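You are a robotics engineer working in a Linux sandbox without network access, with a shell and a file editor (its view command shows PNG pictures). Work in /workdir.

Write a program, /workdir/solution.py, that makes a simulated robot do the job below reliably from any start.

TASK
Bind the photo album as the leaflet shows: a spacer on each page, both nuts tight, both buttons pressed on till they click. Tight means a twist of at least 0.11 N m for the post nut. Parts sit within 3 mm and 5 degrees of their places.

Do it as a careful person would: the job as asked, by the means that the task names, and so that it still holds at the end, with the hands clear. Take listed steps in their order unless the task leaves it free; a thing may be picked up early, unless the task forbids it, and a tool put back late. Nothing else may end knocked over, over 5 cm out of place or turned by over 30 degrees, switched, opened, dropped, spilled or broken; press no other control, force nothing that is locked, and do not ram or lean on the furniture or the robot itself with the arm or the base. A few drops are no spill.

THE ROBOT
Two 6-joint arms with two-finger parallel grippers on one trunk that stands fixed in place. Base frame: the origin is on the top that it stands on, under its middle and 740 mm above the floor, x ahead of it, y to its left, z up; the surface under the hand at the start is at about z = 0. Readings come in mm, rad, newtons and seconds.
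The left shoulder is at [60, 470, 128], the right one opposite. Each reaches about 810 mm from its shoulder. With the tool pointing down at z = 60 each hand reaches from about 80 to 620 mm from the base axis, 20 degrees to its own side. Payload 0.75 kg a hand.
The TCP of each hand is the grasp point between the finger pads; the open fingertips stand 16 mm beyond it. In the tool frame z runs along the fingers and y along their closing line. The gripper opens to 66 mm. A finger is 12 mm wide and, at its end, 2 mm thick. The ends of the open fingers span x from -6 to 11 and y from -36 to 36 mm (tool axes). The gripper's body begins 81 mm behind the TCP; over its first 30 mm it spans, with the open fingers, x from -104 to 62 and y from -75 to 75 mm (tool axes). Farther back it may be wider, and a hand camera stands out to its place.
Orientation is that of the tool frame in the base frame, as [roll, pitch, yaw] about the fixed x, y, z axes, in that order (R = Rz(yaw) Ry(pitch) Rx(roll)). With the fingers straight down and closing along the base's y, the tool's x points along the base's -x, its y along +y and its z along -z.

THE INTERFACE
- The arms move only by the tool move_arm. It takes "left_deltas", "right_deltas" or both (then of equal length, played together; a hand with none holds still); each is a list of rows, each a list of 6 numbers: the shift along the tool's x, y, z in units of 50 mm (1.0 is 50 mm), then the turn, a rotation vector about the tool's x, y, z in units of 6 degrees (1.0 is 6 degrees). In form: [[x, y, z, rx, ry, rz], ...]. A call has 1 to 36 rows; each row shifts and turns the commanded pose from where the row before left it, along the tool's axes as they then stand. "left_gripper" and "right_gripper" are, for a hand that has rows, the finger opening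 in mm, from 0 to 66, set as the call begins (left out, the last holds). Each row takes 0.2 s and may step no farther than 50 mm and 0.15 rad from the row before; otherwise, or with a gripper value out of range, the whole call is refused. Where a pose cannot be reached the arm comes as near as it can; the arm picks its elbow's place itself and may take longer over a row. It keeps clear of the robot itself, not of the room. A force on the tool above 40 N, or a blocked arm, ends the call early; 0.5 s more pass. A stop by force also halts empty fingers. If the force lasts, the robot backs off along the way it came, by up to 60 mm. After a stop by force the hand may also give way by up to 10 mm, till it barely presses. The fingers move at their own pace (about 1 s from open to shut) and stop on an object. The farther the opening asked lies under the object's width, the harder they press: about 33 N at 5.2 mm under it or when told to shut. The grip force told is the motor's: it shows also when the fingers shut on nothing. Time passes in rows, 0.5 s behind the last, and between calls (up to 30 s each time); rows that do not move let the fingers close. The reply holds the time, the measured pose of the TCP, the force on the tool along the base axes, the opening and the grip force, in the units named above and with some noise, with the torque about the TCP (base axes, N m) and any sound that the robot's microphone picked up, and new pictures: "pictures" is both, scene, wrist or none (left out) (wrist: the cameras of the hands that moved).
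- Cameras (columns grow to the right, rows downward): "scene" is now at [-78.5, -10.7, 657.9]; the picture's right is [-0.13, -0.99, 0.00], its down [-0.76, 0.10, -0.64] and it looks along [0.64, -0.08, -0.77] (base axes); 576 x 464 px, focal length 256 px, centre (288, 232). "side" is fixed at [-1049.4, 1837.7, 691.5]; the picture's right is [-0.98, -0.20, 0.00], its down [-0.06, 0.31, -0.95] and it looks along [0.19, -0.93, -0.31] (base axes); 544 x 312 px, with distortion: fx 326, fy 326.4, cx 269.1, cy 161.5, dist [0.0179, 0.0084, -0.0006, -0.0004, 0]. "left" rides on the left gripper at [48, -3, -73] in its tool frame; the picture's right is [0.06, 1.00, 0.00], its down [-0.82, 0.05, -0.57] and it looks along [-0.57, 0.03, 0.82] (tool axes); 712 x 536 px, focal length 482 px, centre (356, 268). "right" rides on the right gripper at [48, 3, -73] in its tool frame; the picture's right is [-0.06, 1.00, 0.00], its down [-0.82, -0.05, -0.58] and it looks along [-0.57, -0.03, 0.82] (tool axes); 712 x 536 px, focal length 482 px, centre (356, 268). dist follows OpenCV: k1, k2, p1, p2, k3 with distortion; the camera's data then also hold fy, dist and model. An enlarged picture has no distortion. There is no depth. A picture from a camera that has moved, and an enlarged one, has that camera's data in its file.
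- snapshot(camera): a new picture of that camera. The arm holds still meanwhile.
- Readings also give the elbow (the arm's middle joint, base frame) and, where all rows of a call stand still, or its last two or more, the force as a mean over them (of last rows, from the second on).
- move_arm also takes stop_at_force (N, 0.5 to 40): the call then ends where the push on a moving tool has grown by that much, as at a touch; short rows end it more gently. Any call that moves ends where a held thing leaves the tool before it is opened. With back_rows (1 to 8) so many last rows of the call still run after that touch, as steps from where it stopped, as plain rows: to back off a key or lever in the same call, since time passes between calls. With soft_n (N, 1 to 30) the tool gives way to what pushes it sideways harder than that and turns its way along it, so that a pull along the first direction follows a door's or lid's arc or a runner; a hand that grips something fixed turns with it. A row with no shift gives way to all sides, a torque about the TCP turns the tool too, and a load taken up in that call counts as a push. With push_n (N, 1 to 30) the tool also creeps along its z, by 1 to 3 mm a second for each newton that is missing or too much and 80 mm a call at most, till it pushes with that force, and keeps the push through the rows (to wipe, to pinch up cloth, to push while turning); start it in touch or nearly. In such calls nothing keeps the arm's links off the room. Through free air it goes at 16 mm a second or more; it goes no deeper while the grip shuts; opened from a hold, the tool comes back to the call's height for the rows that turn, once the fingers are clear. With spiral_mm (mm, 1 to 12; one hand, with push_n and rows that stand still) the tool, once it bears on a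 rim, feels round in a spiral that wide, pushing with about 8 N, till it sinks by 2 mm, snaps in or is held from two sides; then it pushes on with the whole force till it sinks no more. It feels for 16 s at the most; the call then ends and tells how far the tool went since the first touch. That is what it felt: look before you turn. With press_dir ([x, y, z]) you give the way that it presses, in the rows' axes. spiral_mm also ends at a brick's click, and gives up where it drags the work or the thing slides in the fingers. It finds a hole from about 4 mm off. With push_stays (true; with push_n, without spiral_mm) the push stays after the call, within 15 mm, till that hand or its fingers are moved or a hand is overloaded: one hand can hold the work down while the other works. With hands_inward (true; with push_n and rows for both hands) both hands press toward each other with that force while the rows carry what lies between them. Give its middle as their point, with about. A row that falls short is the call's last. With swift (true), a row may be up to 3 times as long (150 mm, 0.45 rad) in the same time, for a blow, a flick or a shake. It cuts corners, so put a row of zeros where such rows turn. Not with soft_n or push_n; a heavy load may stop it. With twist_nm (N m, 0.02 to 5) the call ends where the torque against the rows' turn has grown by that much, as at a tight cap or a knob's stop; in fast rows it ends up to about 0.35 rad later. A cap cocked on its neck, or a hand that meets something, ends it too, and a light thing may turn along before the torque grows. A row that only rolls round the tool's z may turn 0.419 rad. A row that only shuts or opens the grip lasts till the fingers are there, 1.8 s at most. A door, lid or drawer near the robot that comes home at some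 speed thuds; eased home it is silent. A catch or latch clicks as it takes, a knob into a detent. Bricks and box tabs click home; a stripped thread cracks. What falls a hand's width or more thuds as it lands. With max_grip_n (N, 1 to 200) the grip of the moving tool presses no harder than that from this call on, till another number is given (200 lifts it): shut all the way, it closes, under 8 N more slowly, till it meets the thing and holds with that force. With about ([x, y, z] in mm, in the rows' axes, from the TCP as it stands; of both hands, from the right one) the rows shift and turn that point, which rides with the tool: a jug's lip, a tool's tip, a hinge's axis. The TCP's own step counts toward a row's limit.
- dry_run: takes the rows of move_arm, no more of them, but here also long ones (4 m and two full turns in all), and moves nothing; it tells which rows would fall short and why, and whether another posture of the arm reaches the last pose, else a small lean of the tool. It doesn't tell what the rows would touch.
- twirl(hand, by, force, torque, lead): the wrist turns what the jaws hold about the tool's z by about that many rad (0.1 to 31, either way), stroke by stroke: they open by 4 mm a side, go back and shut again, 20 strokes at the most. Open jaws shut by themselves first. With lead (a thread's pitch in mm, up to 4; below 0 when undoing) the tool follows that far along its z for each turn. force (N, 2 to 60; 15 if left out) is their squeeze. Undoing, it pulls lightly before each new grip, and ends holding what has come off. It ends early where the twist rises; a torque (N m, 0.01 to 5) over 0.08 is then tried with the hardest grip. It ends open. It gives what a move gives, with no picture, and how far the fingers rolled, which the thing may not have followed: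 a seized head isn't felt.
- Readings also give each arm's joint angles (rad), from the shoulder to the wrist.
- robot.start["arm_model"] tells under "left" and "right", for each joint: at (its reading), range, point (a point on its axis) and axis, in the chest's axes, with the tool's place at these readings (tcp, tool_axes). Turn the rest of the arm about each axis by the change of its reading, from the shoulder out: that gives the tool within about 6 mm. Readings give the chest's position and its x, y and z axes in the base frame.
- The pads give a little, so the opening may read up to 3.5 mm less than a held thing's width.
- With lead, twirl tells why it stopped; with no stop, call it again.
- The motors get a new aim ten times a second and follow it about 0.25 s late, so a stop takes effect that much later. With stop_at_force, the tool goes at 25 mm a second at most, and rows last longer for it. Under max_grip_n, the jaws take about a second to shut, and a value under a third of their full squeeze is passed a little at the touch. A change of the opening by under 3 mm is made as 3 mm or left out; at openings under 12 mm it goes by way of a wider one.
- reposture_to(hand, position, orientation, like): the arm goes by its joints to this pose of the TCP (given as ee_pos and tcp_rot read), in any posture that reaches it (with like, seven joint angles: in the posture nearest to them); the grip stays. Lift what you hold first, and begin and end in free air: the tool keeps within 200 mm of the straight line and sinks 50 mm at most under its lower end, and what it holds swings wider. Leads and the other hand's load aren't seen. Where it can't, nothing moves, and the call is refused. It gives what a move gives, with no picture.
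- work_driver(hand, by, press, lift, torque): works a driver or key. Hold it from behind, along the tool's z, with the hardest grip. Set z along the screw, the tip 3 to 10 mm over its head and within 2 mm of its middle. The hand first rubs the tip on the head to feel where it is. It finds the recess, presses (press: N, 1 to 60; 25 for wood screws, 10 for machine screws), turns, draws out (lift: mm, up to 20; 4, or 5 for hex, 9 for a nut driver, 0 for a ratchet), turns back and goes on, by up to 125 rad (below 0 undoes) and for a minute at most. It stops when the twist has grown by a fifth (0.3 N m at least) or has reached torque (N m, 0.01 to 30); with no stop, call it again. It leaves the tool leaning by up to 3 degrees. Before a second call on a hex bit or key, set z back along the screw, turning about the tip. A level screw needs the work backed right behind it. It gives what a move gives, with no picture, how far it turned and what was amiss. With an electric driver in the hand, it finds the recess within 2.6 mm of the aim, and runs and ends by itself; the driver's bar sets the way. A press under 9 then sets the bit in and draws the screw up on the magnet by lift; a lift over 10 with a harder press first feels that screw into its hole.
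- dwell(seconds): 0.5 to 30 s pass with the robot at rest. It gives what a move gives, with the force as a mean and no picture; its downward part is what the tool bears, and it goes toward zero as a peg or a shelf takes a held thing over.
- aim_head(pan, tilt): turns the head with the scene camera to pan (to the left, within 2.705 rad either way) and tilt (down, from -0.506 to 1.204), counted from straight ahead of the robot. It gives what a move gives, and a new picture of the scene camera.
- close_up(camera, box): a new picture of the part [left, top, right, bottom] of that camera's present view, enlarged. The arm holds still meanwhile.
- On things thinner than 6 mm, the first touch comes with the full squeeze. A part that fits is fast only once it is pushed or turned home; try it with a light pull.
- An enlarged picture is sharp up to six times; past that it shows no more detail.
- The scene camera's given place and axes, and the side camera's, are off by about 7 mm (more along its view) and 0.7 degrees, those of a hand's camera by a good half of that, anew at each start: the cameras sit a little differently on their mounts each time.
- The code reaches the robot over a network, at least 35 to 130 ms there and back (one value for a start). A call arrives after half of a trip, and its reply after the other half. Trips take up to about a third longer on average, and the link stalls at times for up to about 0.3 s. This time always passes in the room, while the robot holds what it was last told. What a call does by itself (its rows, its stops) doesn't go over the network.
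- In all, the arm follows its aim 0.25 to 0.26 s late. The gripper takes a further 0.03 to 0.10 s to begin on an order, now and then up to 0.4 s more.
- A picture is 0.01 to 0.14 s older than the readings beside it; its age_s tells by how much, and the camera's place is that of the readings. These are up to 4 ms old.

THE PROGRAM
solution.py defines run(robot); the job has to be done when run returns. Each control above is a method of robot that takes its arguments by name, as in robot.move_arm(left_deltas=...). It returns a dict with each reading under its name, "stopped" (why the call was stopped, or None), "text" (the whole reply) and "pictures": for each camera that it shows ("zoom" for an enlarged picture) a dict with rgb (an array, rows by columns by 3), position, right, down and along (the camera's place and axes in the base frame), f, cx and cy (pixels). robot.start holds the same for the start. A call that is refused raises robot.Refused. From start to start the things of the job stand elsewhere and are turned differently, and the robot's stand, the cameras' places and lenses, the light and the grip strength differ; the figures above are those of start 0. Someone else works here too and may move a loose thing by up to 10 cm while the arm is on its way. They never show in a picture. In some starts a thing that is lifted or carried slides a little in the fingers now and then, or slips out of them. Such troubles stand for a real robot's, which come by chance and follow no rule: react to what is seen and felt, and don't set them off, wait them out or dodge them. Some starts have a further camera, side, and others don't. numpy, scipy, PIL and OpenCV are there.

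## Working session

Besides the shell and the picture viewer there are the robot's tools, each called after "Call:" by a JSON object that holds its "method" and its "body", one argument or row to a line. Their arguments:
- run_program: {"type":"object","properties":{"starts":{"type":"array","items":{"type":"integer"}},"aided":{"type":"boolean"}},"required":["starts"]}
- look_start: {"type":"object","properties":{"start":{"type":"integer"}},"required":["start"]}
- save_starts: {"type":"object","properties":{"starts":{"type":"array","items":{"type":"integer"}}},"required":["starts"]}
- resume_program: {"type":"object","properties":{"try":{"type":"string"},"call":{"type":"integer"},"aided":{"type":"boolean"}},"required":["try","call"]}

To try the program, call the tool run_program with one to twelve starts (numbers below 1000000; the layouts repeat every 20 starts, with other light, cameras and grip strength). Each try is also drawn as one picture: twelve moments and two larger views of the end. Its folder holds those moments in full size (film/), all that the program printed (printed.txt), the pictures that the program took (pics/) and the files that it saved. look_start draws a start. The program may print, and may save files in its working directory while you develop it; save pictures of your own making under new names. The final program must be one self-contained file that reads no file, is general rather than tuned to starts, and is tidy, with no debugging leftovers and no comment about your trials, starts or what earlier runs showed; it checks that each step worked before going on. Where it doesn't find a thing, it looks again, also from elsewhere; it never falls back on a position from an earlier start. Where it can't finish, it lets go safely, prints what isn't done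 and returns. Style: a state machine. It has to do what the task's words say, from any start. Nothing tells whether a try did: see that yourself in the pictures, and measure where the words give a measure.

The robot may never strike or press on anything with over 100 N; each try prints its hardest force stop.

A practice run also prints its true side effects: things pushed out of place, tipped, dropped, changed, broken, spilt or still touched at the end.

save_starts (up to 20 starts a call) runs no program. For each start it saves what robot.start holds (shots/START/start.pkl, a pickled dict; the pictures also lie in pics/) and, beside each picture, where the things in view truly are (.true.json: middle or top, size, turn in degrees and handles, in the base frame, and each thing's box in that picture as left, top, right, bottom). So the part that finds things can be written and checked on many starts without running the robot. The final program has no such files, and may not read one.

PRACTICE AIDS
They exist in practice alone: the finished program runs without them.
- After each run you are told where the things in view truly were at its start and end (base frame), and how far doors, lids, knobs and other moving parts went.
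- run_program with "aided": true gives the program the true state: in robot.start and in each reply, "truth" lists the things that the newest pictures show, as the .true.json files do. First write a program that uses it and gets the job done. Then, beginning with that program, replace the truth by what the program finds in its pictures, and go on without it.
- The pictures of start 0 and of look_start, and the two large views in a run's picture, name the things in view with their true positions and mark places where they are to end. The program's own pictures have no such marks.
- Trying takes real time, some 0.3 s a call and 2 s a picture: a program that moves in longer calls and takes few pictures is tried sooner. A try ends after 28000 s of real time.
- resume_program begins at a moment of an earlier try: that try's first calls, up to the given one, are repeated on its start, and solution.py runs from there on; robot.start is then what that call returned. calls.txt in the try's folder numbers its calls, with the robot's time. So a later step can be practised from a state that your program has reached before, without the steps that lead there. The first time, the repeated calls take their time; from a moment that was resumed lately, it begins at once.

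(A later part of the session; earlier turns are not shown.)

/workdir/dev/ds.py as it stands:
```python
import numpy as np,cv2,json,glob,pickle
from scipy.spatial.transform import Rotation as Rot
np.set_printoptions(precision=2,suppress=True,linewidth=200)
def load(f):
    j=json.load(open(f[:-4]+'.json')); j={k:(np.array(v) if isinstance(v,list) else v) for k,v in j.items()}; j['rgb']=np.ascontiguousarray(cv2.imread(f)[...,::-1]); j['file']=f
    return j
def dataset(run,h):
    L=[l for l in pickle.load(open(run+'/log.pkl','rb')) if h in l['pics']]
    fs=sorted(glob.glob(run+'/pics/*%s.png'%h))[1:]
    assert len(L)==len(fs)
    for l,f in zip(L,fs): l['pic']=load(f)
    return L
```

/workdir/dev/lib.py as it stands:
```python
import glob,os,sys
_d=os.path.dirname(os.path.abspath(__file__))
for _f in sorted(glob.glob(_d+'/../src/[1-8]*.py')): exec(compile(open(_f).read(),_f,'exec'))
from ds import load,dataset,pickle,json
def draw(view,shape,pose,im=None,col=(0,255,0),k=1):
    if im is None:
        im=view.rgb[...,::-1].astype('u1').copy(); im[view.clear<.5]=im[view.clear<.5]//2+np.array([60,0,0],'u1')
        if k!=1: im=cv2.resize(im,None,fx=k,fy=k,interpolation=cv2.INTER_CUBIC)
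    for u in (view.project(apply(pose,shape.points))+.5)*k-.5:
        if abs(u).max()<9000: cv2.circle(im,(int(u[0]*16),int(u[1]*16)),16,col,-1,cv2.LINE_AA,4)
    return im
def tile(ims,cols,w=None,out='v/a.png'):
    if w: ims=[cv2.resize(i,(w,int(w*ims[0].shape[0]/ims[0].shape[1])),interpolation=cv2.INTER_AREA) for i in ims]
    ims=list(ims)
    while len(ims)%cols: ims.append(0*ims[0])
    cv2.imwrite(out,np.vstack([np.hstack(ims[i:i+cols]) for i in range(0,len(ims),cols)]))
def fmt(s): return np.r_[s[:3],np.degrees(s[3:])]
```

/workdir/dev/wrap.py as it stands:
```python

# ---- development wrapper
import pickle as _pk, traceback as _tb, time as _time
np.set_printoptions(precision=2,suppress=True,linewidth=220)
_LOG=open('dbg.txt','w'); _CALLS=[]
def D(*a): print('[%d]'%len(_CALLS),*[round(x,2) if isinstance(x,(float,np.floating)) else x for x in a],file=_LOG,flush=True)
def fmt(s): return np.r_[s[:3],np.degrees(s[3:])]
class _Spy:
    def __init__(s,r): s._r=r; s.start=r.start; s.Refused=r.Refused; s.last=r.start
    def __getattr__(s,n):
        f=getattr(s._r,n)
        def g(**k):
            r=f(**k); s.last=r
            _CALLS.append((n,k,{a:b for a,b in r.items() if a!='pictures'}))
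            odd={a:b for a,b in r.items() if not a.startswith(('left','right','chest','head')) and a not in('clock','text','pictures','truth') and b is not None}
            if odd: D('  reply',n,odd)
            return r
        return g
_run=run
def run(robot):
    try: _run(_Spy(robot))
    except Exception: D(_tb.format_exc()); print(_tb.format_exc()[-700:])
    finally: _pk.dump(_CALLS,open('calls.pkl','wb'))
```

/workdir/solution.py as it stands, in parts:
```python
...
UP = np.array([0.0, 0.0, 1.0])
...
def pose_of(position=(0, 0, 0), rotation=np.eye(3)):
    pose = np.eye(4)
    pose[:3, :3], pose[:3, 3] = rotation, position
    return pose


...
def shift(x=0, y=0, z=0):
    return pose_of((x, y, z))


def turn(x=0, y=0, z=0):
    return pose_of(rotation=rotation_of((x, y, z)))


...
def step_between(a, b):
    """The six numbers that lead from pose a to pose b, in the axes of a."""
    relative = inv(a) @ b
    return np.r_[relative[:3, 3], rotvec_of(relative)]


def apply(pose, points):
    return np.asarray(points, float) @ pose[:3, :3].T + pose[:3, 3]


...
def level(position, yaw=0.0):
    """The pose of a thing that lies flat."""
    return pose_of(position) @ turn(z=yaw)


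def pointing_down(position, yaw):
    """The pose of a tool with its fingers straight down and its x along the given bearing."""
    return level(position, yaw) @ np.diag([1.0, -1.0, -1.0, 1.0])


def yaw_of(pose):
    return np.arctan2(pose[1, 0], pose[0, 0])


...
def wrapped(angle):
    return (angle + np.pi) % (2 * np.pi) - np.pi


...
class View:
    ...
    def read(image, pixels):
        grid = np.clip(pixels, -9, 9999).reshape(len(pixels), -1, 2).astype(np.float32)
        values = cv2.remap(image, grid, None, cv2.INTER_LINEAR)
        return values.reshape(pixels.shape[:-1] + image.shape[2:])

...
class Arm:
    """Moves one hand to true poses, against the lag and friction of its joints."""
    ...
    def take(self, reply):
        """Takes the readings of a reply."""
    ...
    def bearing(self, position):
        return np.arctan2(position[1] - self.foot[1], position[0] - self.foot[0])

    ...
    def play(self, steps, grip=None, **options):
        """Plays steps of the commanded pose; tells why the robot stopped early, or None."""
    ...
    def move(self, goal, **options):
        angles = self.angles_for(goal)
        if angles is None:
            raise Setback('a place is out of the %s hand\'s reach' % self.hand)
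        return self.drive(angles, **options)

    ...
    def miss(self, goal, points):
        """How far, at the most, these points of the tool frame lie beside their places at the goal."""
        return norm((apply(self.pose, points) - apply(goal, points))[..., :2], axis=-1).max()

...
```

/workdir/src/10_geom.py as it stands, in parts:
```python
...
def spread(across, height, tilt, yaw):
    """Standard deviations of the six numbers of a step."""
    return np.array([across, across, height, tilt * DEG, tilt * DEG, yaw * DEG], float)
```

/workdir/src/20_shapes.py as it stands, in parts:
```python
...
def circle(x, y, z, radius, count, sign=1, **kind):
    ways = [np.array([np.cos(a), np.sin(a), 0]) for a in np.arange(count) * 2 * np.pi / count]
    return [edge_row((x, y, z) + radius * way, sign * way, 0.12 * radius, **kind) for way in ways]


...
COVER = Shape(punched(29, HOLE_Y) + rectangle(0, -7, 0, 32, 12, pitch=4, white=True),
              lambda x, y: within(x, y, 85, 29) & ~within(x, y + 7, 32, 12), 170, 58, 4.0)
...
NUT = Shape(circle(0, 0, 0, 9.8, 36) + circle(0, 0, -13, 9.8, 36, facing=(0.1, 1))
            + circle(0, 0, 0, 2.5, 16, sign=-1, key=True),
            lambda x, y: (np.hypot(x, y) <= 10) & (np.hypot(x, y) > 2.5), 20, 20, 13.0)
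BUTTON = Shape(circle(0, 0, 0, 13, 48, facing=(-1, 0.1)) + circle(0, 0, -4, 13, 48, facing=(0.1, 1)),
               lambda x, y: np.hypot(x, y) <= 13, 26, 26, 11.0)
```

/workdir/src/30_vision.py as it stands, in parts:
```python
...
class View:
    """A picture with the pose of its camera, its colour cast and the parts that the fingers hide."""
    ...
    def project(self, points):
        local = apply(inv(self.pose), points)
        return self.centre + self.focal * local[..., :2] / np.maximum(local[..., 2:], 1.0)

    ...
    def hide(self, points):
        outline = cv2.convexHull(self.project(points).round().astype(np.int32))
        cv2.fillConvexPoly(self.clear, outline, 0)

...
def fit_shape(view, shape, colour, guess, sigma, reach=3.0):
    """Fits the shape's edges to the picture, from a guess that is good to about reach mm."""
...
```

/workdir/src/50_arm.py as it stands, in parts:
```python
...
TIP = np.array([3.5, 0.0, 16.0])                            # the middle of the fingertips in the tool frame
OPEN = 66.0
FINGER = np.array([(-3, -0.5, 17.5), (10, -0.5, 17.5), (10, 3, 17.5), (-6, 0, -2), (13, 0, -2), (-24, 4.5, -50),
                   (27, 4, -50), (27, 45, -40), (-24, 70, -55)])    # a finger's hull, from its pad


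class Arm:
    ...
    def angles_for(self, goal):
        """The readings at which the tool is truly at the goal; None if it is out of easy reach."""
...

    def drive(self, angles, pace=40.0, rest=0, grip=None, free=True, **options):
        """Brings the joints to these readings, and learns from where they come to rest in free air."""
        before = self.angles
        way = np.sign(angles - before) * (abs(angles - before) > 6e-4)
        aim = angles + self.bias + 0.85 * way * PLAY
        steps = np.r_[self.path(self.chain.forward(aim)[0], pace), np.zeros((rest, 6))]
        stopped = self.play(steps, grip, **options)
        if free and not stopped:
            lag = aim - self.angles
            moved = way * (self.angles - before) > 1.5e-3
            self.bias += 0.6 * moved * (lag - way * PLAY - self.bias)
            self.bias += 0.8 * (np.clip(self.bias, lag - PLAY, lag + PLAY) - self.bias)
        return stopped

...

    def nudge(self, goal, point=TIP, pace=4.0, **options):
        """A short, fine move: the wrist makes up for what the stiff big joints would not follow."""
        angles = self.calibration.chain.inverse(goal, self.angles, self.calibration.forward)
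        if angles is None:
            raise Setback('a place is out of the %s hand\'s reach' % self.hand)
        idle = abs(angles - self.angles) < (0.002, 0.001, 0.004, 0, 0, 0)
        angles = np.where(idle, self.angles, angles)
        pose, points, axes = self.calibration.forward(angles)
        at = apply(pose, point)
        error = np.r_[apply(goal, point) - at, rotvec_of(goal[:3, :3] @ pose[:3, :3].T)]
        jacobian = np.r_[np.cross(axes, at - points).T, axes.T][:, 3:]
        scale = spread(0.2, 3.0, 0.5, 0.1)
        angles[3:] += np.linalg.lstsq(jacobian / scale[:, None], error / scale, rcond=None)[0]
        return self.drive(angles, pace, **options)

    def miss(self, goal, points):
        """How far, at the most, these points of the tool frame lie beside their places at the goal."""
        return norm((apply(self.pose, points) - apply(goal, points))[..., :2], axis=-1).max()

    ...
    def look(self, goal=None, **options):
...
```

```bash
cd /workdir
cat > dev/e7.py <<'EOF'
def sink(arm,goal,point,depth,gain,rows,rest=0):
    pose=arm.pose; miss=apply(goal,point)-apply(pose,point); b=arm.bearing(pose[:3,3]); radial=np.array([np.cos(b),np.sin(b),0]); tangent=np.cross(UP,radial)
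    wrist=pose_of(apply(arm.command,(0,0,-200))); yaw=wrapped(yaw_of(goal)-yaw_of(pose))
    target=pose_of(gain*(miss@radial)*radial-depth*UP)@wrist@turn(*(radial*gain*(miss@tangent)/(200+point[2])))@turn(z=gain*yaw)@inv(wrist)@arm.command
    step=step_between(arm.command,target)/rows
    arm.play(np.r_[[step]*rows,np.zeros((rest,6))])
def run(robot):
    arms={h:Arm(robot,h) for h in('left','right')}; out=[]; rng=np.random.default_rng(1)
    for a in arms.values(): a.take(robot.last); a.move(pointing_down((250,a.side*330,190),np.pi))
    for h,a in arms.items():
        a.take(robot.last); s=a.side
        for trial in range(32):
            mode=trial%4; gain,rows,rest=[(.5,1,0),(.5,3,0),(.5,2,2),(.25,2,0)][mode]
            goal=pointing_down((385+rng.normal()*8,-30+s*48,100),s*np.pi/2); pt=np.array([12,0,12.])
            a.move(shift(-20,s*40,50)@goal); a.move(shift(z=36)@goal); a.move(shift(z=18)@goal,pace=10,rest=2)
            E=[]
            def note():
                b=a.bearing(goal[:3,3]); e=apply(a.pose,pt)-apply(goal,pt); E.append(np.r_[e@(np.cos(b),np.sin(b),0),e@(-np.sin(b),np.cos(b),0),e[2],fmt(step_between(goal,a.pose))[3:]])
            note()
            for k in range(4): sink(a,goal,pt,3.5,1 if k==0 else gain,rows,rest); note()
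            sink(a,goal,pt,8,gain,rows*2,rest); note()
            out.append((h,mode,np.array(E)))
        a.move(shift(z=60)@goal); a.move(pointing_down((250,a.side*330,190),np.pi))
    _pk.dump(out,open('out.pkl','wb'))
EOF
cat src/[1-5]*.py dev/e7.py dev/wrap.py > solution.py
```

```text
(no output)
```

Call:
{"method": "run_program", "body": {
  "starts": [8]
}}

```text
start 8: the program ran to its end; ended at 605 s after 518 calls; force stops 0; side effects: none; picture: runs/014_start8/film.png
truly, at the start (base frame, mm): album page middle [350.0, -235.0, 19.0], turned -87.0 degrees; spacer strip middle [405.0, 433.0, 18.0], turned 1.0 degrees; album page middle [274.0, 260.0, 19.0], turned -89.0 degrees; spacer strip middle [406.0, 403.0, 18.0], turned 1.0 degrees; album page middle [454.0, 264.0, 19.0], turned -89.0 degrees; spacer strip middle [407.0, 373.0, 18.0], turned 1.0 degrees; album page middle [260.0, -239.0, 19.0], turned -87.0 degrees; spacer strip middle [401.0, -348.0, 18.0], turned 3.0 degrees; album page middle [364.0, 262.0, 19.0], turned -89.0 degrees; spacer strip middle [403.0, -390.0, 18.0], turned 3.0 degrees; front cover middle [440.0, -230.0, 21.0], turned -87.0 degrees; post nut middle [293.0, 409.0, 14.0], turned -89.0 degrees; post nut middle [216.0, 279.0, 9.0], turned 17.0 degrees; snap button middle [290.0, -433.0, 10.0], turned 106.0 degrees; snap button middle [52.0, -165.0, 6.0], turned 67.0 degrees; back cover middle [375.0, 20.0, 39.0], turned -90.0 degrees
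truly, at the end (base frame, mm): album page middle [350.0, -235.0, 19.0], turned -87.0 degrees; spacer strip middle [405.0, 433.0, 18.0], turned 1.0 degrees; album page middle [274.0, 260.0, 19.0], turned -89.0 degrees; spacer strip middle [406.0, 403.0, 18.0], turned 1.0 degrees; album page middle [454.0, 264.0, 19.0], turned -89.0 degrees; spacer strip middle [407.0, 373.0, 18.0], turned 1.0 degrees; album page middle [260.0, -239.0, 19.0], turned -87.0 degrees; spacer strip middle [401.0, -348.0, 18.0], turned 3.0 degrees; album page middle [364.0, 262.0, 19.0], turned -89.0 degrees; spacer strip middle [403.0, -390.0, 18.0], turned 3.0 degrees; front cover middle [440.0, -230.0, 21.0], turned -87.0 degrees; post nut middle [293.0, 409.0, 14.0], turned -89.0 degrees; post nut middle [216.0, 279.0, 9.0], turned 17.0 degrees; snap button middle [290.0, -433.0, 10.0], turned 106.0 degrees; snap button middle [52.0, -165.0, 6.0], turned 67.0 degrees; left page board middle [363.0, 310.0, 8.0], turned -89.0 degrees
```

```bash
cd /workdir; python3 - <<'EOF'
import pickle,glob,numpy as np
np.set_printoptions(precision=2,suppress=True,linewidth=200)
out=pickle.load(open(sorted(glob.glob('runs/*/out.pkl'))[-1],'rb'))
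for m in range(4):
  for h in('left','right'):
    E=np.array([e for hh,mm,e in out if hh==h and mm==m])
    print(m,h[0],'rad',np.sqrt((E[:,:,0]**2).mean(0)),'tan',np.sqrt((E[:,:,1]**2).mean(0)),'z',E[:,:,2].mean(0).round(),'sd',E[:,-1,2].std().round(1),'rot',np.sqrt((E[:,-1,3:]**2).mean(0)))
for h,m,e in out[:8]+out[32:40]: print(h[0],m,e[:,0],e[:,1],e[:,2])
EOF
```

```text
0 l rad [1.49 0.53 0.76 0.53 0.73 0.83] tan [0.63 0.85 0.49 0.55 0.44 0.49] z [17. 13. 10.  7.  3. -4.] sd 1.7 rot [0.25 0.26 0.14]
0 r rad [2.35 0.81 1.01 0.56 0.56 0.52] tan [0.72 0.62 0.63 0.72 0.78 0.63] z [20. 13. 10.  7.  5. -3.] sd 1.4 rot [0.17 0.26 0.18]
1 l rad [1.28 0.7  1.28 0.94 0.84 0.88] tan [1.17 0.61 0.75 0.69 0.51 0.59] z [16. 12. 10.  6.  4. -3.] sd 4.0 rot [0.3  0.56 0.17]
1 r rad [2.54 0.69 1.   0.66 0.69 0.67] tan [0.99 0.63 0.72 0.7  0.7  0.83] z [19. 12.  9.  6.  4. -3.] sd 1.5 rot [0.22 0.15 0.18]
2 l rad [1.29 0.65 0.43 1.16 0.81 0.71] tan [0.79 0.76 0.64 0.49 0.45 0.36] z [16. 12. 10.  7.  3. -6.] sd 3.1 rot [0.5  0.32 0.16]
2 r rad [1.74 0.3  0.64 0.4  0.83 0.67] tan [1.21 0.72 0.61 0.78 0.66 0.69] z [19. 14. 11.  8.  5. -2.] sd 1.4 rot [0.34 0.3  0.12]
3 l rad [0.97 0.69 0.95 0.67 0.88 1.01] tan [1.   0.62 0.51 0.57 0.47 0.59] z [16. 13. 11.  5.  2. -4.] sd 2.8 rot [0.2  0.3  0.12]
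3 r rad [1.29 1.06 1.24 0.86 1.08 0.52] tan [0.87 1.03 1.11 1.35 1.31 0.81] z [19. 15. 11.  8.  5. -3.] sd 0.7 rot [0.18 0.32 0.16]
l 0 [ 2.46  0.1   0.46 -0.56  0.42  0.5 ] [ 0.32  0.14  0.25  0.07 -0.01 -0.25] [18.4  11.1   8.98  4.8   3.65 -3.75]
l 1 [ 1.4  -0.32  0.49 -1.52 -0.06 -0.04] [0.59 0.3  0.36 0.4  0.39 0.62] [18.52 12.34 11.52  6.16  5.98 -2.  ]
l 2 [ 0.37 -0.5  -0.5  -1.09  0.17  0.2 ] [0.85 1.02 0.4  0.28 0.05 0.27] [15.1  12.1  10.34  4.35  2.99 -4.91]
l 3 [-0.84  0.01  1.84  0.22  0.78  2.4 ] [-0.32  0.47  0.46  0.4   0.24  0.73] [11.51 11.16 10.75  3.15  2.3  -2.55]
l 0 [ 0.24  0.62 -0.09 -0.17 -0.44 -0.77] [-0.05 -0.21 -0.33 -0.28  0.04 -0.08] [14.38 11.48  7.28  4.08  1.28 -7.72]
l 1 [-0.26 -0.56  1.64 -0.26 -0.51  0.87] [-0.59 -0.12 -0.17  0.42  0.59  0.85] [14.66 17.08 17.78  4.36  2.16 -1.6 ]
l 2 [ 1.58  0.63 -0.43 -0.7  -0.46  0.42] [-0.94 -0.78 -0.55 -0.24 -0.26 -0.31] [19.46 11.54  8.74  4.74  3.72 -2.52]
l 3 [-0.77 -0.15  0.95 -1.    0.04 -0.32] [1.29 0.62 0.5  0.8  0.29 0.31] [14.88 11.99 11.63  5.58  5.44 -3.96]
r 0 [ 3.42  1.11 -1.33 -0.37 -0.4   0.71] [ 0.16  0.02 -0.11  0.52  0.74  0.91] [17.65 11.34  4.8   3.26  1.04 -5.42]
r 1 [ 3.67 -0.63 -1.87 -1.31  0.56  0.51] [ 0.38  0.1   0.1  -0.33 -0.39 -0.58] [18.58  6.11  1.45  1.31  1.24 -5.2 ]
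r 2 [1.85 0.46 1.13 0.42 0.57 0.87] [-0.72 -0.01  0.02 -0.06  0.06 -0.04] [19.45 12.26 10.52  6.52  4.22 -0.84]
r 3 [ 0.9   1.17  0.93  0.1  -0.54  0.04] [-0.99 -1.16  0.31  0.17  0.15  0.1 ] [19.95 16.85 12.79  8.52  5.42 -1.7 ]
r 0 [ 0.45 -0.92  0.63  0.34  1.13  0.39] [-0.59  0.02  0.09 -0.54 -0.55 -0.75] [19.32 13.5  11.35  8.38  5.08 -3.92]
r 1 [ 3.01  1.04 -0.3  -0.38  0.58  1.3 ] [ 1.32  0.68  0.68 -0.94 -1.13 -1.51] [19.52 14.06  9.31  6.88  5.25 -1.48]
r 2 [-0.03 -0.02 -0.73 -0.44  1.9   0.24] [-1.62  0.28  0.34  0.1   0.16 -0.08] [18.76 13.34  9.94  6.88  4.34 -3.54]
r 3 [ 2.03 -0.27 -1.03 -0.99 -0.75  0.19] [0.9  0.89 0.52 0.51 0.55 0.4 ] [18.66 12.04  8.06  5.94  3.62 -3.1 ]
```

```bash
cd /workdir
python3 - <<'EOF'
s=open('src/50_arm.py').read()
a=s.index("    def nudge("); b=s.index("    def miss(")
s=s[:a]+'''    def sink(self, goal, point, depth, gain=0.5, pace=3.5, **options):
        """One step of a steady descent, which also steers the point of the tool over its place at the goal.

        No big joint has to reverse for this: what is amiss across the arm is taken out by the wrist.
        """
        pose = self.pose
        miss = apply(goal, point) - apply(pose, point)
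        outward = level((0, 0, 0), self.bearing(pose[:3, 3]))
        along, across, _ = miss @ outward[:3, :3]
        wrist = pose_of(apply(self.command, (0, 0, -WRIST)))
        swing = turn(*outward[:3, 0] * across / WRIST) @ turn(z=gain * wrapped(yaw_of(goal) - yaw_of(pose)))
        end = pose_of(apply(outward, (gain * along, 0, -depth))) @ wrist @ swing @ inv(wrist) @ self.command
        count = max(1, round(depth / pace))
        return self.play([step_between(self.command, end) / count] * count, **options)

    def descend(self, goal, point, slack):
        """Comes down on the goal from above, until the point is within slack of its height."""
        for count in range(12):
            height = apply(self.pose, point)[2] - apply(goal, point)[2]
            if height < slack or (count and self.force[2] > TOUCH):
                break
            self.sink(goal, point, np.clip(height / 2.5, min(height, 3.0), 7.0), 0.5 if count else 0.9)

'''+s[b:]
s=s.replace("OPEN = 66.0\n","OPEN = 66.0\nWRIST = 200.0       # from the wrist's middle to the TCP\nTOUCH = 6.0         # N upward on the tool that is more than friction\n")
s=s.replace("def drive(self, angles, pace=40.0, rest=0, grip=None, free=True, **options):","def drive(self, angles, pace=40.0, rest=0, grip=None, **options):").replace("if free and not stopped","if not stopped").replace(' in free air."""','."""')
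open('src/50_arm.py','w').write(s)
EOF
cat > dev/mkres.py <<'EOF'
# usage: mkres.py run program.py [state.pkl] -> solution.py with the start's model and the saved state inlined
import sys,pickle,base64,glob,json
run,prog=sys.argv[1:3]; st=int(run.split('start')[1])
start=pickle.load(open('shots/%d/start.pkl'%st,'rb'))
for p in start['pictures'].values(): p.pop('rgb')
cal=pickle.load(open('runs/%s/%s'%(run,sys.argv[3] if len(sys.argv)>3 else 'cal.pkl'),'rb'))
truth=json.load(open('shots/%d/pics/000_scene.true.json'%st))['things']
blob=base64.b64encode(pickle.dumps((start,cal,truth))).decode()
src=''.join(open(f).read() for f in sorted(glob.glob('src/[1-5]*.py')))
src+='''
import pickle as _pk,base64 as _b
START,CAL,TRUTH=_pk.loads(_b.b64decode(%r))
def restore(robot):
    now=robot.start; robot.start=START; arms={h:Arm(robot,h) for h in('left','right')}
    for h,a in arms.items(): a.calibration.numbers,a.bias,a.command,_=CAL[h]; a.take(now)
    return arms
def keep(name,arms,**k): _pk.dump(dict(CAL,**k,**{h:(a.calibration.numbers,a.bias,a.command,a.calibration.nominal_mount) for h,a in arms.items()}),open(name+'.pkl','wb')); D('KEPT',name)
'''%blob
open('solution.py','w').write(src+open(prog).read()+open('dev/wrap.py').read())
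compile(open('solution.py').read(),'s','exec')
EOF
cat > dev/n1.py <<'EOF'
def park(arm):
    p=arm.pose; p[2,3]=max(p[2,3],130); arm.move(pointing_down(p[:3,3],yaw_of(p))) if arm.angles_for(pointing_down(p[:3,3],yaw_of(p))) is not None else None
    arm.move(pointing_down((250,arm.side*330,190),np.pi))
def run(robot):
    arms=restore(robot); album,E=CAL['album'],CAL['E']; V=[]
    def shot(a,goal,tag):
        if a.angles_for(goal) is None: D('skip',tag); return
        v=a.look(goal,grip=OPEN); V.append((tag,a.hand,v.pose,a.pose,a.width,a.reply['pictures'][a.hand]))
    for name,h in(('post nut','left'),('snap button','right')):
        a=arms[h]; a.take(robot.last)
        for k,t in enumerate(t for t in TRUTH if t['name']==name):
            c=apply(E,t['centre']); b=a.bearing(c)+np.pi; g=pointing_down(c,b); tag='%s%d'%(name[-3:],k)
            for d in(shift(z=110)@g@shift(10),shift(z=45)@g,shift(z=30)@g@shift(-25),shift(z=50)@g@shift(50),shift(z=45)@g@turn(z=a.side*1.2)): shot(a,d,tag)
            a.move(shift(z=130)@g)
        s=a.side; stud=apply(album,(-s*55,-10,29)); g=pointing_down(stud,s*np.pi/2)
        a.move(shift(z=100)@g)
        for d in(shift(z=90)@g@shift(30),shift(z=45)@g,shift(z=45)@g@shift(50),shift(z=45)@g@turn(z=-s*1.2)): shot(a,d,'stud')
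        park(a)
    _pk.dump(V,open('views.pkl','wb')); keep('cal',arms)
EOF
python3 dev/mkres.py 013_start18 dev/n1.py; tail -2 runs/013_start18/calls.txt
```

```text
298 487.5 s move_arm
299 491.1 s move_arm
```

Call:
{"method": "resume_program", "body": {
  "try": "013_start18",
  "call": 299,
  "aided": true
}}

```text
start 18: the program ran to its end; ended at 569 s after 38 calls; force stops 0; side effects: none; picture: runs/015_start18/film.png
truly, at the start (base frame, mm): album page middle [360.0, -282.0, 19.0], turned -90.0 degrees; spacer strip middle [405.0, 392.0, 18.0], turned 0.0 degrees; album page middle [270.0, 222.0, 19.0], turned -90.0 degrees; spacer strip middle [405.0, 362.0, 18.0], turned 0.0 degrees; album page middle [450.0, 222.0, 19.0], turned -90.0 degrees; spacer strip middle [405.0, 332.0, 18.0], turned 0.0 degrees; album page middle [270.0, -282.0, 19.0], turned -90.0 degrees; spacer strip middle [405.0, -398.0, 18.0], turned 0.0 degrees; album page middle [360.0, 222.0, 19.0], turned -90.0 degrees; spacer strip middle [405.0, -440.0, 18.0], turned 0.0 degrees; front cover middle [450.0, -282.0, 21.0], turned -90.0 degrees; post nut middle [292.0, 370.0, 14.0], turned -90.0 degrees; post nut middle [173.0, 207.0, 7.0], turned -127.0 degrees; snap button middle [335.0, -479.0, 6.0], turned -57.0 degrees; snap button middle [165.0, -231.0, 6.0], turned -179.0 degrees; right page board middle [360.0, -330.0, 8.0], turned -90.0 degrees
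truly, at the end (base frame, mm): album page middle [374.0, -31.0, 24.0], turned -90.0 degrees; spacer strip middle [397.0, -30.0, 45.0], turned -90.0 degrees; album page middle [374.0, -30.0, 29.0], turned -90.0 degrees; spacer strip middle [396.0, -30.0, 35.0], turned -90.0 degrees; album page middle [374.0, -30.0, 34.0], turned -90.0 degrees; spacer strip middle [397.0, -30.0, 30.0], turned -90.0 degrees; album page middle [374.0, -30.0, 39.0], turned -90.0 degrees; spacer strip middle [396.0, -31.0, 25.0], turned 90.0 degrees; album page middle [375.0, -31.0, 44.0], turned -90.0 degrees; front cover middle [375.0, -31.0, 51.0], turned -90.0 degrees; post nut middle [292.0, 370.0, 14.0], turned -90.0 degrees; post nut middle [173.0, 207.0, 7.0], turned -127.0 degrees; snap button middle [335.0, -479.0, 6.0], turned -57.0 degrees; snap button middle [165.0, -231.0, 6.0], turned -179.0 degrees; right page board middle [360.0, -330.0, 8.0], turned -90.0 degrees; left page board middle [360.0, 270.0, 8.0], turned -90.0 degrees
```

```bash
cd /workdir; ls runs | tail -2
```

```text
014_start8
015_start18
```

```bash
cd /workdir; cat runs/015_start18/dbg.txt | cut -c1-200; head -3 runs/015_start18/calls.txt; tail -1 runs/015_start18/calls.txt; cat > dev/n2.py <<'EOF'
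from lib import *
V=pickle.load(open('runs/015_start18/views.pkl','rb')); C=pickle.load(open('runs/015_start18/cal.pkl','rb'))
T=json.load(open('shots/18/pics/000_scene.true.json'))['things']; cs={}
for name in('post nut','snap button'):
    for k,t in enumerate(t for t in T if t['name']==name): cs['%s%d'%(name[-3:],k)]=apply(C['E'],t['centre'])
if __name__=='__main__':
  ims=[]
  for tag,h,cam,tool,w,p in V:
    if tag=='stud': continue
    v=View(p,cam); u=v.project(cs[tag]); r=int(22*v.focal/norm(cam[:3,3]-cs[tag]))
    im=cv2.resize(cv2.getRectSubPix(p['rgb'][...,::-1].copy(),(2*r,2*r),tuple(map(float,u))),(360,360),interpolation=cv2.INTER_CUBIC); ims.append(im)
  tile(ims,5); tile([p['rgb'][...,::-1] for tag,h,cam,tool,w,p in V if tag=='stud'],4,500,'v/b.png')
EOF
python3 dev/n2.py
```

```text
[38] KEPT cal
1 0.8 s move_arm
2 3.8 s move_arm
3 4.6 s move_arm
337 568.6 s move_arm
```

View /workdir/v/a.png

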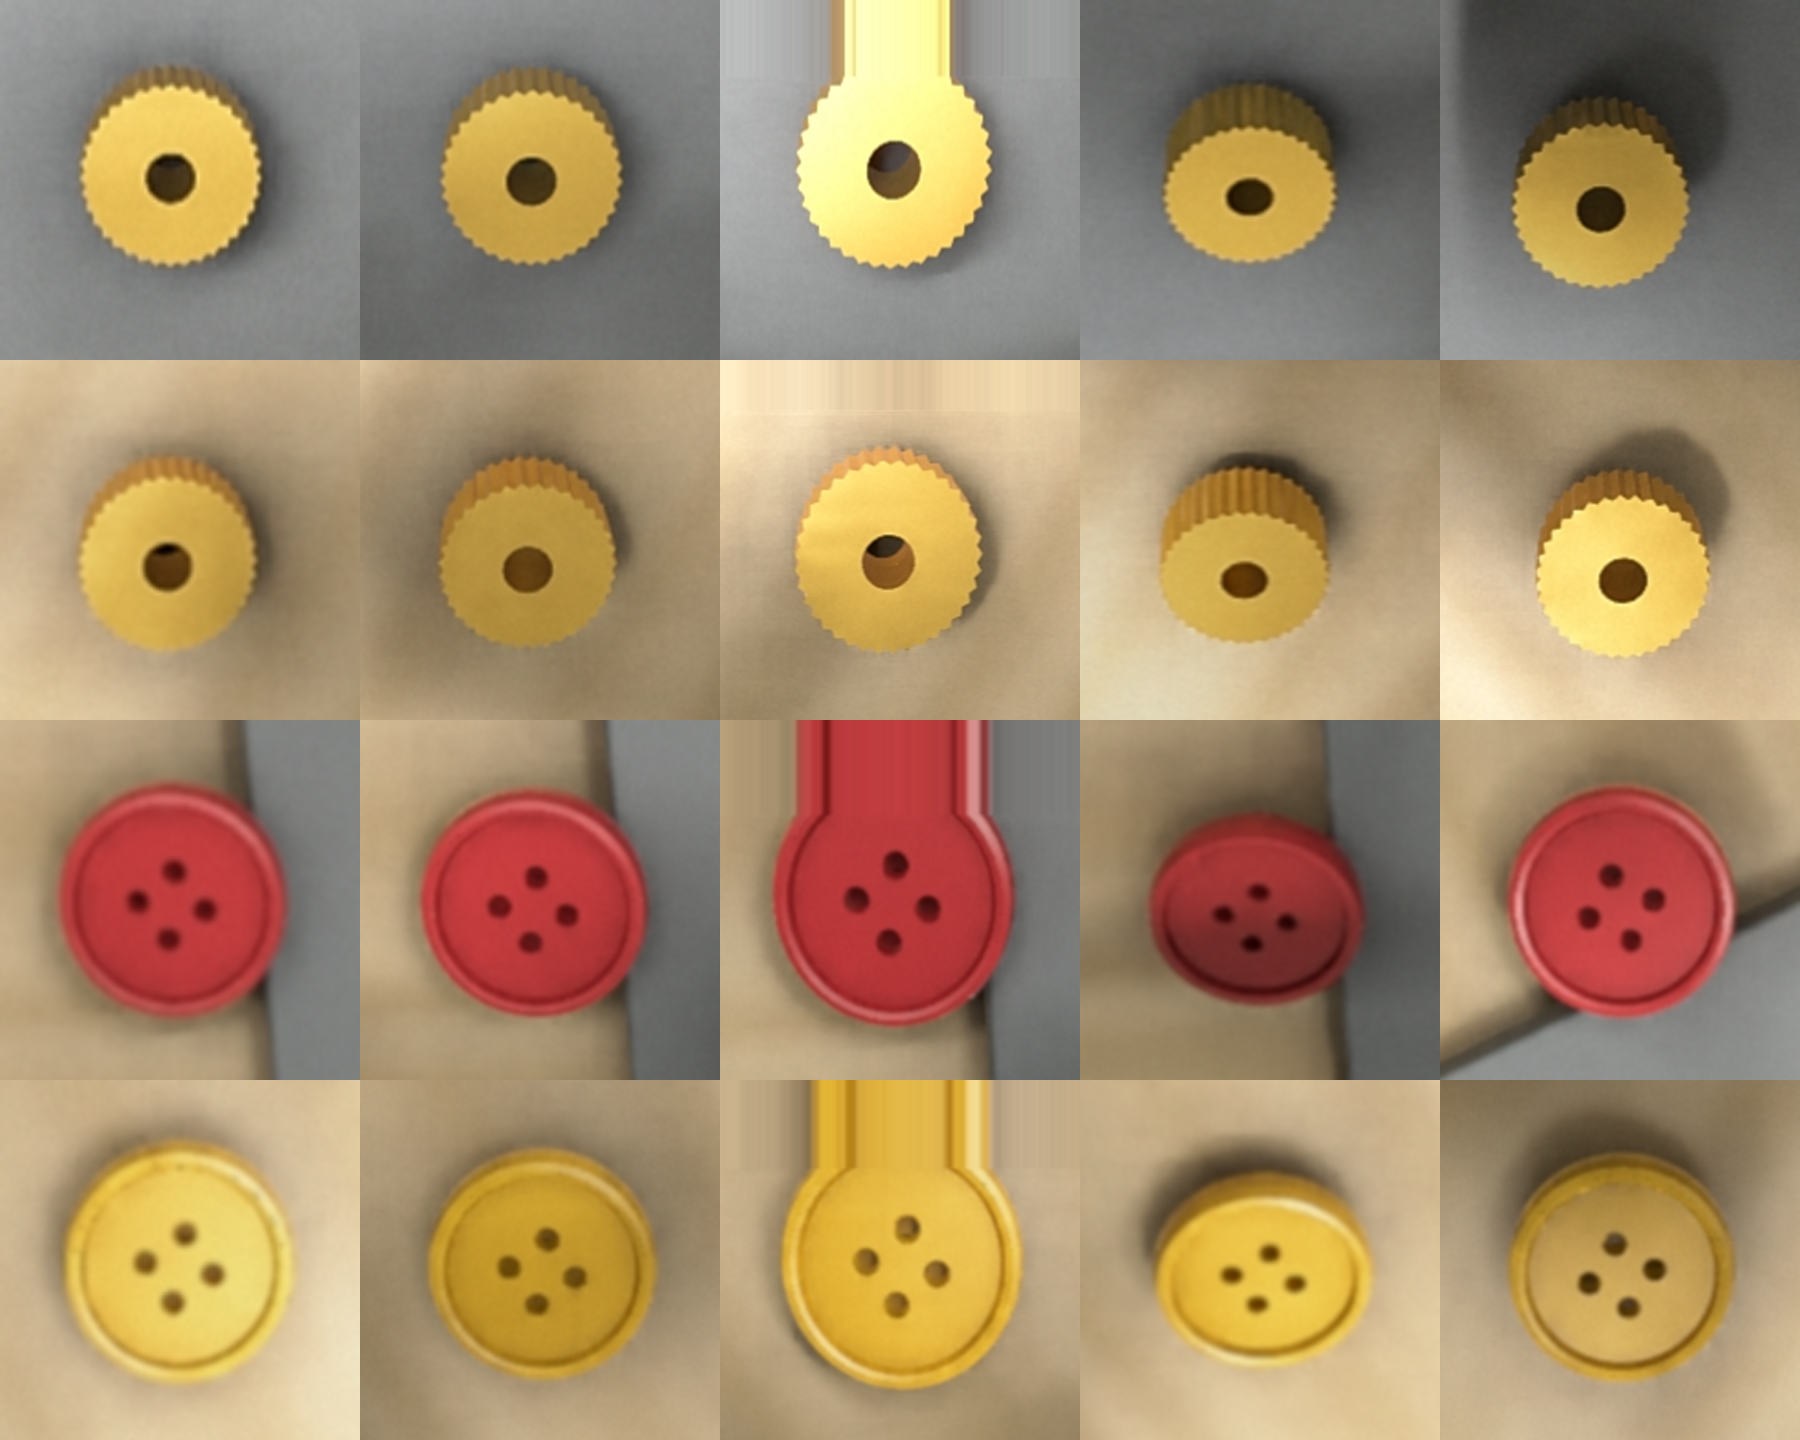

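View /workdir/v/b.png

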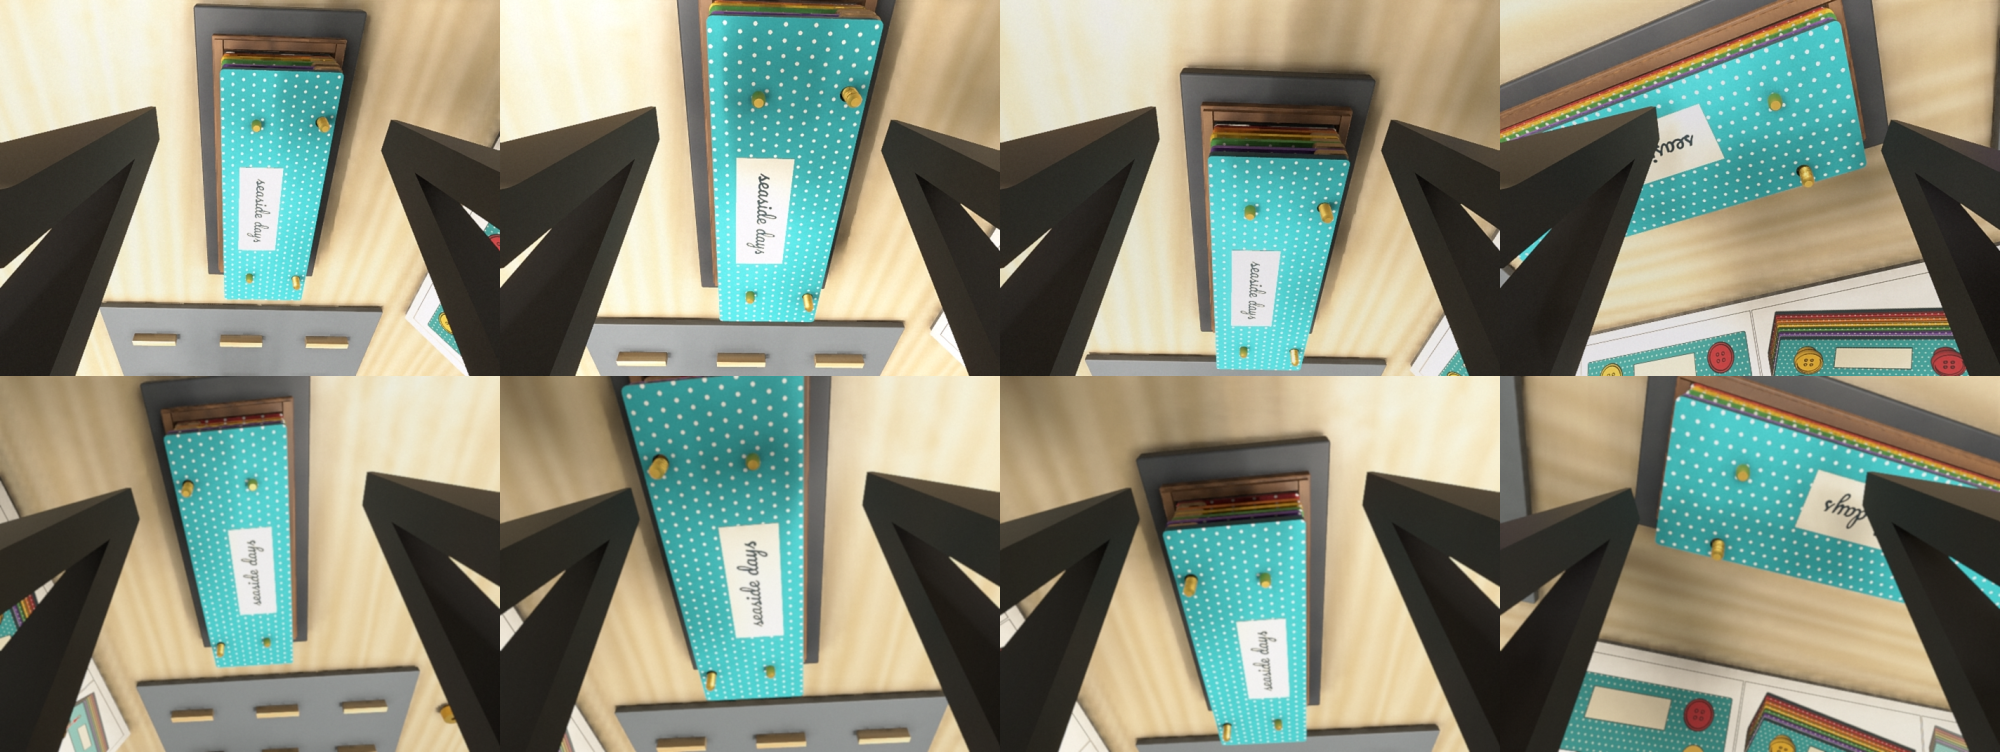

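```bash
cd /workdir; cat > dev/n3.py <<'EOF'
from n2 import *
album=C['album']
def rect(v,pose,half=16,k=12):
    x,y=np.meshgrid(np.arange(-half*k,half*k+1)/k,-np.arange(-half*k,half*k+1)/k)
    return v.read(v.rgb,v.project(apply(pose,np.stack([x,y,0*x],-1))))[...,::-1].astype('u1').copy()
ims=[]
for tag,h,cam,tool,w,p in V:
    if tag!='stud': continue
    v=View(p,cam)
    for s in(1,-1): v.hide(apply(tool,(FINGER+(0,w/2,0))*(1,s,1)))
    f=fit_shape(v,COVER,'teal',album@shift(z=29),spread(2,2,2,2),2.5); print(h,round(f.support,2),f.count,fmt(step_between(album@shift(z=29),f.pose)))
    for s in(1,-1):
        im=rect(v,f.pose@shift(s*55,-10,6),8,20)
        for r in(1.5,2,2.5,3): cv2.circle(im,(160,160),int(r*20),(0,0,255),1)
        ims.append(im)
tile(ims,8,240)
for tag,h,cam,tool,w,p in V:
    if tag=='stud': continue
    v=View(p,cam); sh,col=(NUT,'yellow') if 'nut' in tag else (BUTTON,'red' if tag[-1]=='0' else 'yellow')
    g=level(cs[tag]+(0,0,sh.height/2)); f=fit_shape(v,sh,col,g,spread(3,3,10,1),3)
    print(tag,round(f.support,2),f.count,round(f.keys,2),round(f.off_colour,2),fmt(step_between(g,f.pose)),v.read(v.rgb,v.project(apply(f.pose,sh.face))).mean(0).round())
EOF
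OMP_NUM_THREADS=1 python3 dev/n3.py
```

```text
left 0.95 142 [ 1.26 -0.51 -0.01 -0.86 -0.02  0.17]
left 0.99 147 [ 1.19 -0.35 -0.26 -0.72  0.1   0.18]
left 0.99 147 [ 1.09 -0.27 -0.03 -0.97 -0.02  0.18]
left 0.94 59 [ 0.96 -0.64 -0.19 -0.54  0.03  0.11]
right 0.99 147 [ 1.23 -0.54 -0.1  -0.45 -0.17  0.15]
right 0.99 146 [ 0.91 -0.59 -0.05 -0.55 -0.06  0.18]
right 0.99 148 [ 0.77 -0.65 -0.34 -0.44 -0.03  0.07]
right 0.89 56 [ 0.99 -0.66 -0.24 -0.76 -0.18  0.1 ]
nut0 0.95 58 0.81 0.47 [-1.35 -0.71 -3.78 -1.47 -3.78  0.01] [236. 197.  92.]
nut0 0.74 46 0.0 0.43 [-1.43 -0.68 -3.05 -1.4  -4.35  0.  ] [206. 168.  75.]
nut0 0.75 33 0.44 0.71 [-2.65 -0.41 -0.96 -2.28 -7.22  0.  ] [254. 243. 145.]
nut0 0.71 47 0.56 0.41 [ 1.59 -1.78 -5.43 -3.   -9.12  0.  ] [208. 170.  74.]
nut0 0.56 36 0.0 0.43 [-2.42 -1.19 -0.34  1.1   0.43  0.  ] [186. 151.  67.]
nut1 0.92 56 0.88 0.44 [-0.42 -2.3  -2.53 -4.77 -2.41 -0.  ] [211. 173.  78.]
nut1 0.73 46 0.12 0.41 [-0.54 -2.27 -1.77 -4.82 -2.84  0.  ] [180. 145.  63.]
nut1 0.63 33 0.38 0.46 [-1.21 -1.22 -0.1  -5.83 -3.56 -0.01] [230. 190.  88.]
nut1 0.73 49 0.88 0.43 [-1.38 -1.72  0.29  0.72  0.04 -0.  ] [206. 169.  76.]
nut1 0.78 49 0.31 0.61 [-1.88 -2.65 -1.97 -4.85  2.9  -0.  ] [250. 219. 115.]
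ton0 0.83 40 1.0 0.04 [ 2.44 -1.68 -5.92 12.57 23.69  0.  ] [180.  54.  56.]
ton0 0.71 34 1.0 0.03 [ 3.7  -2.1  -6.73 11.43 10.05 -0.05] [178.  53.  54.]
ton0 0.69 25 1.0 0.03 [ 1.57 -1.71 -3.35 17.72 22.86  0.  ] [174.  52.  54.]
ton0 0.94 45 1.0 0.22 [ 2.69 -0.77 -4.59  4.35 -1.36 -0.  ] [125.  43.  42.]
ton0 0.85 41 1.0 0.1 [ 2.24  1.96 -6.61  4.39 12.94 -0.  ] [183.  62.  63.]
ton1 0.67 32 1.0 0.48 [  2.97   2.76 -10.67  -2.08  22.71   0.03] [227. 197.  93.]
ton1 0.65 31 1.0 0.08 [ 1.98  2.32 -4.67 -8.1  20.69 -0.  ] [183. 142.  39.]
ton1 0.92 33 1.0 0.21 [ 0.29  0.82 -3.73 -1.16  0.73  0.  ] [219. 175.  61.]
ton1 0.77 37 1.0 0.27 [ 2.35  4.17 -8.42 -8.18 -4.55  0.  ] [226. 186.  66.]
ton1 0.65 31 1.0 0.61 [ -1.11   0.81  -4.05 -14.69  -6.83  -0.02] [187. 151.  79.]
```

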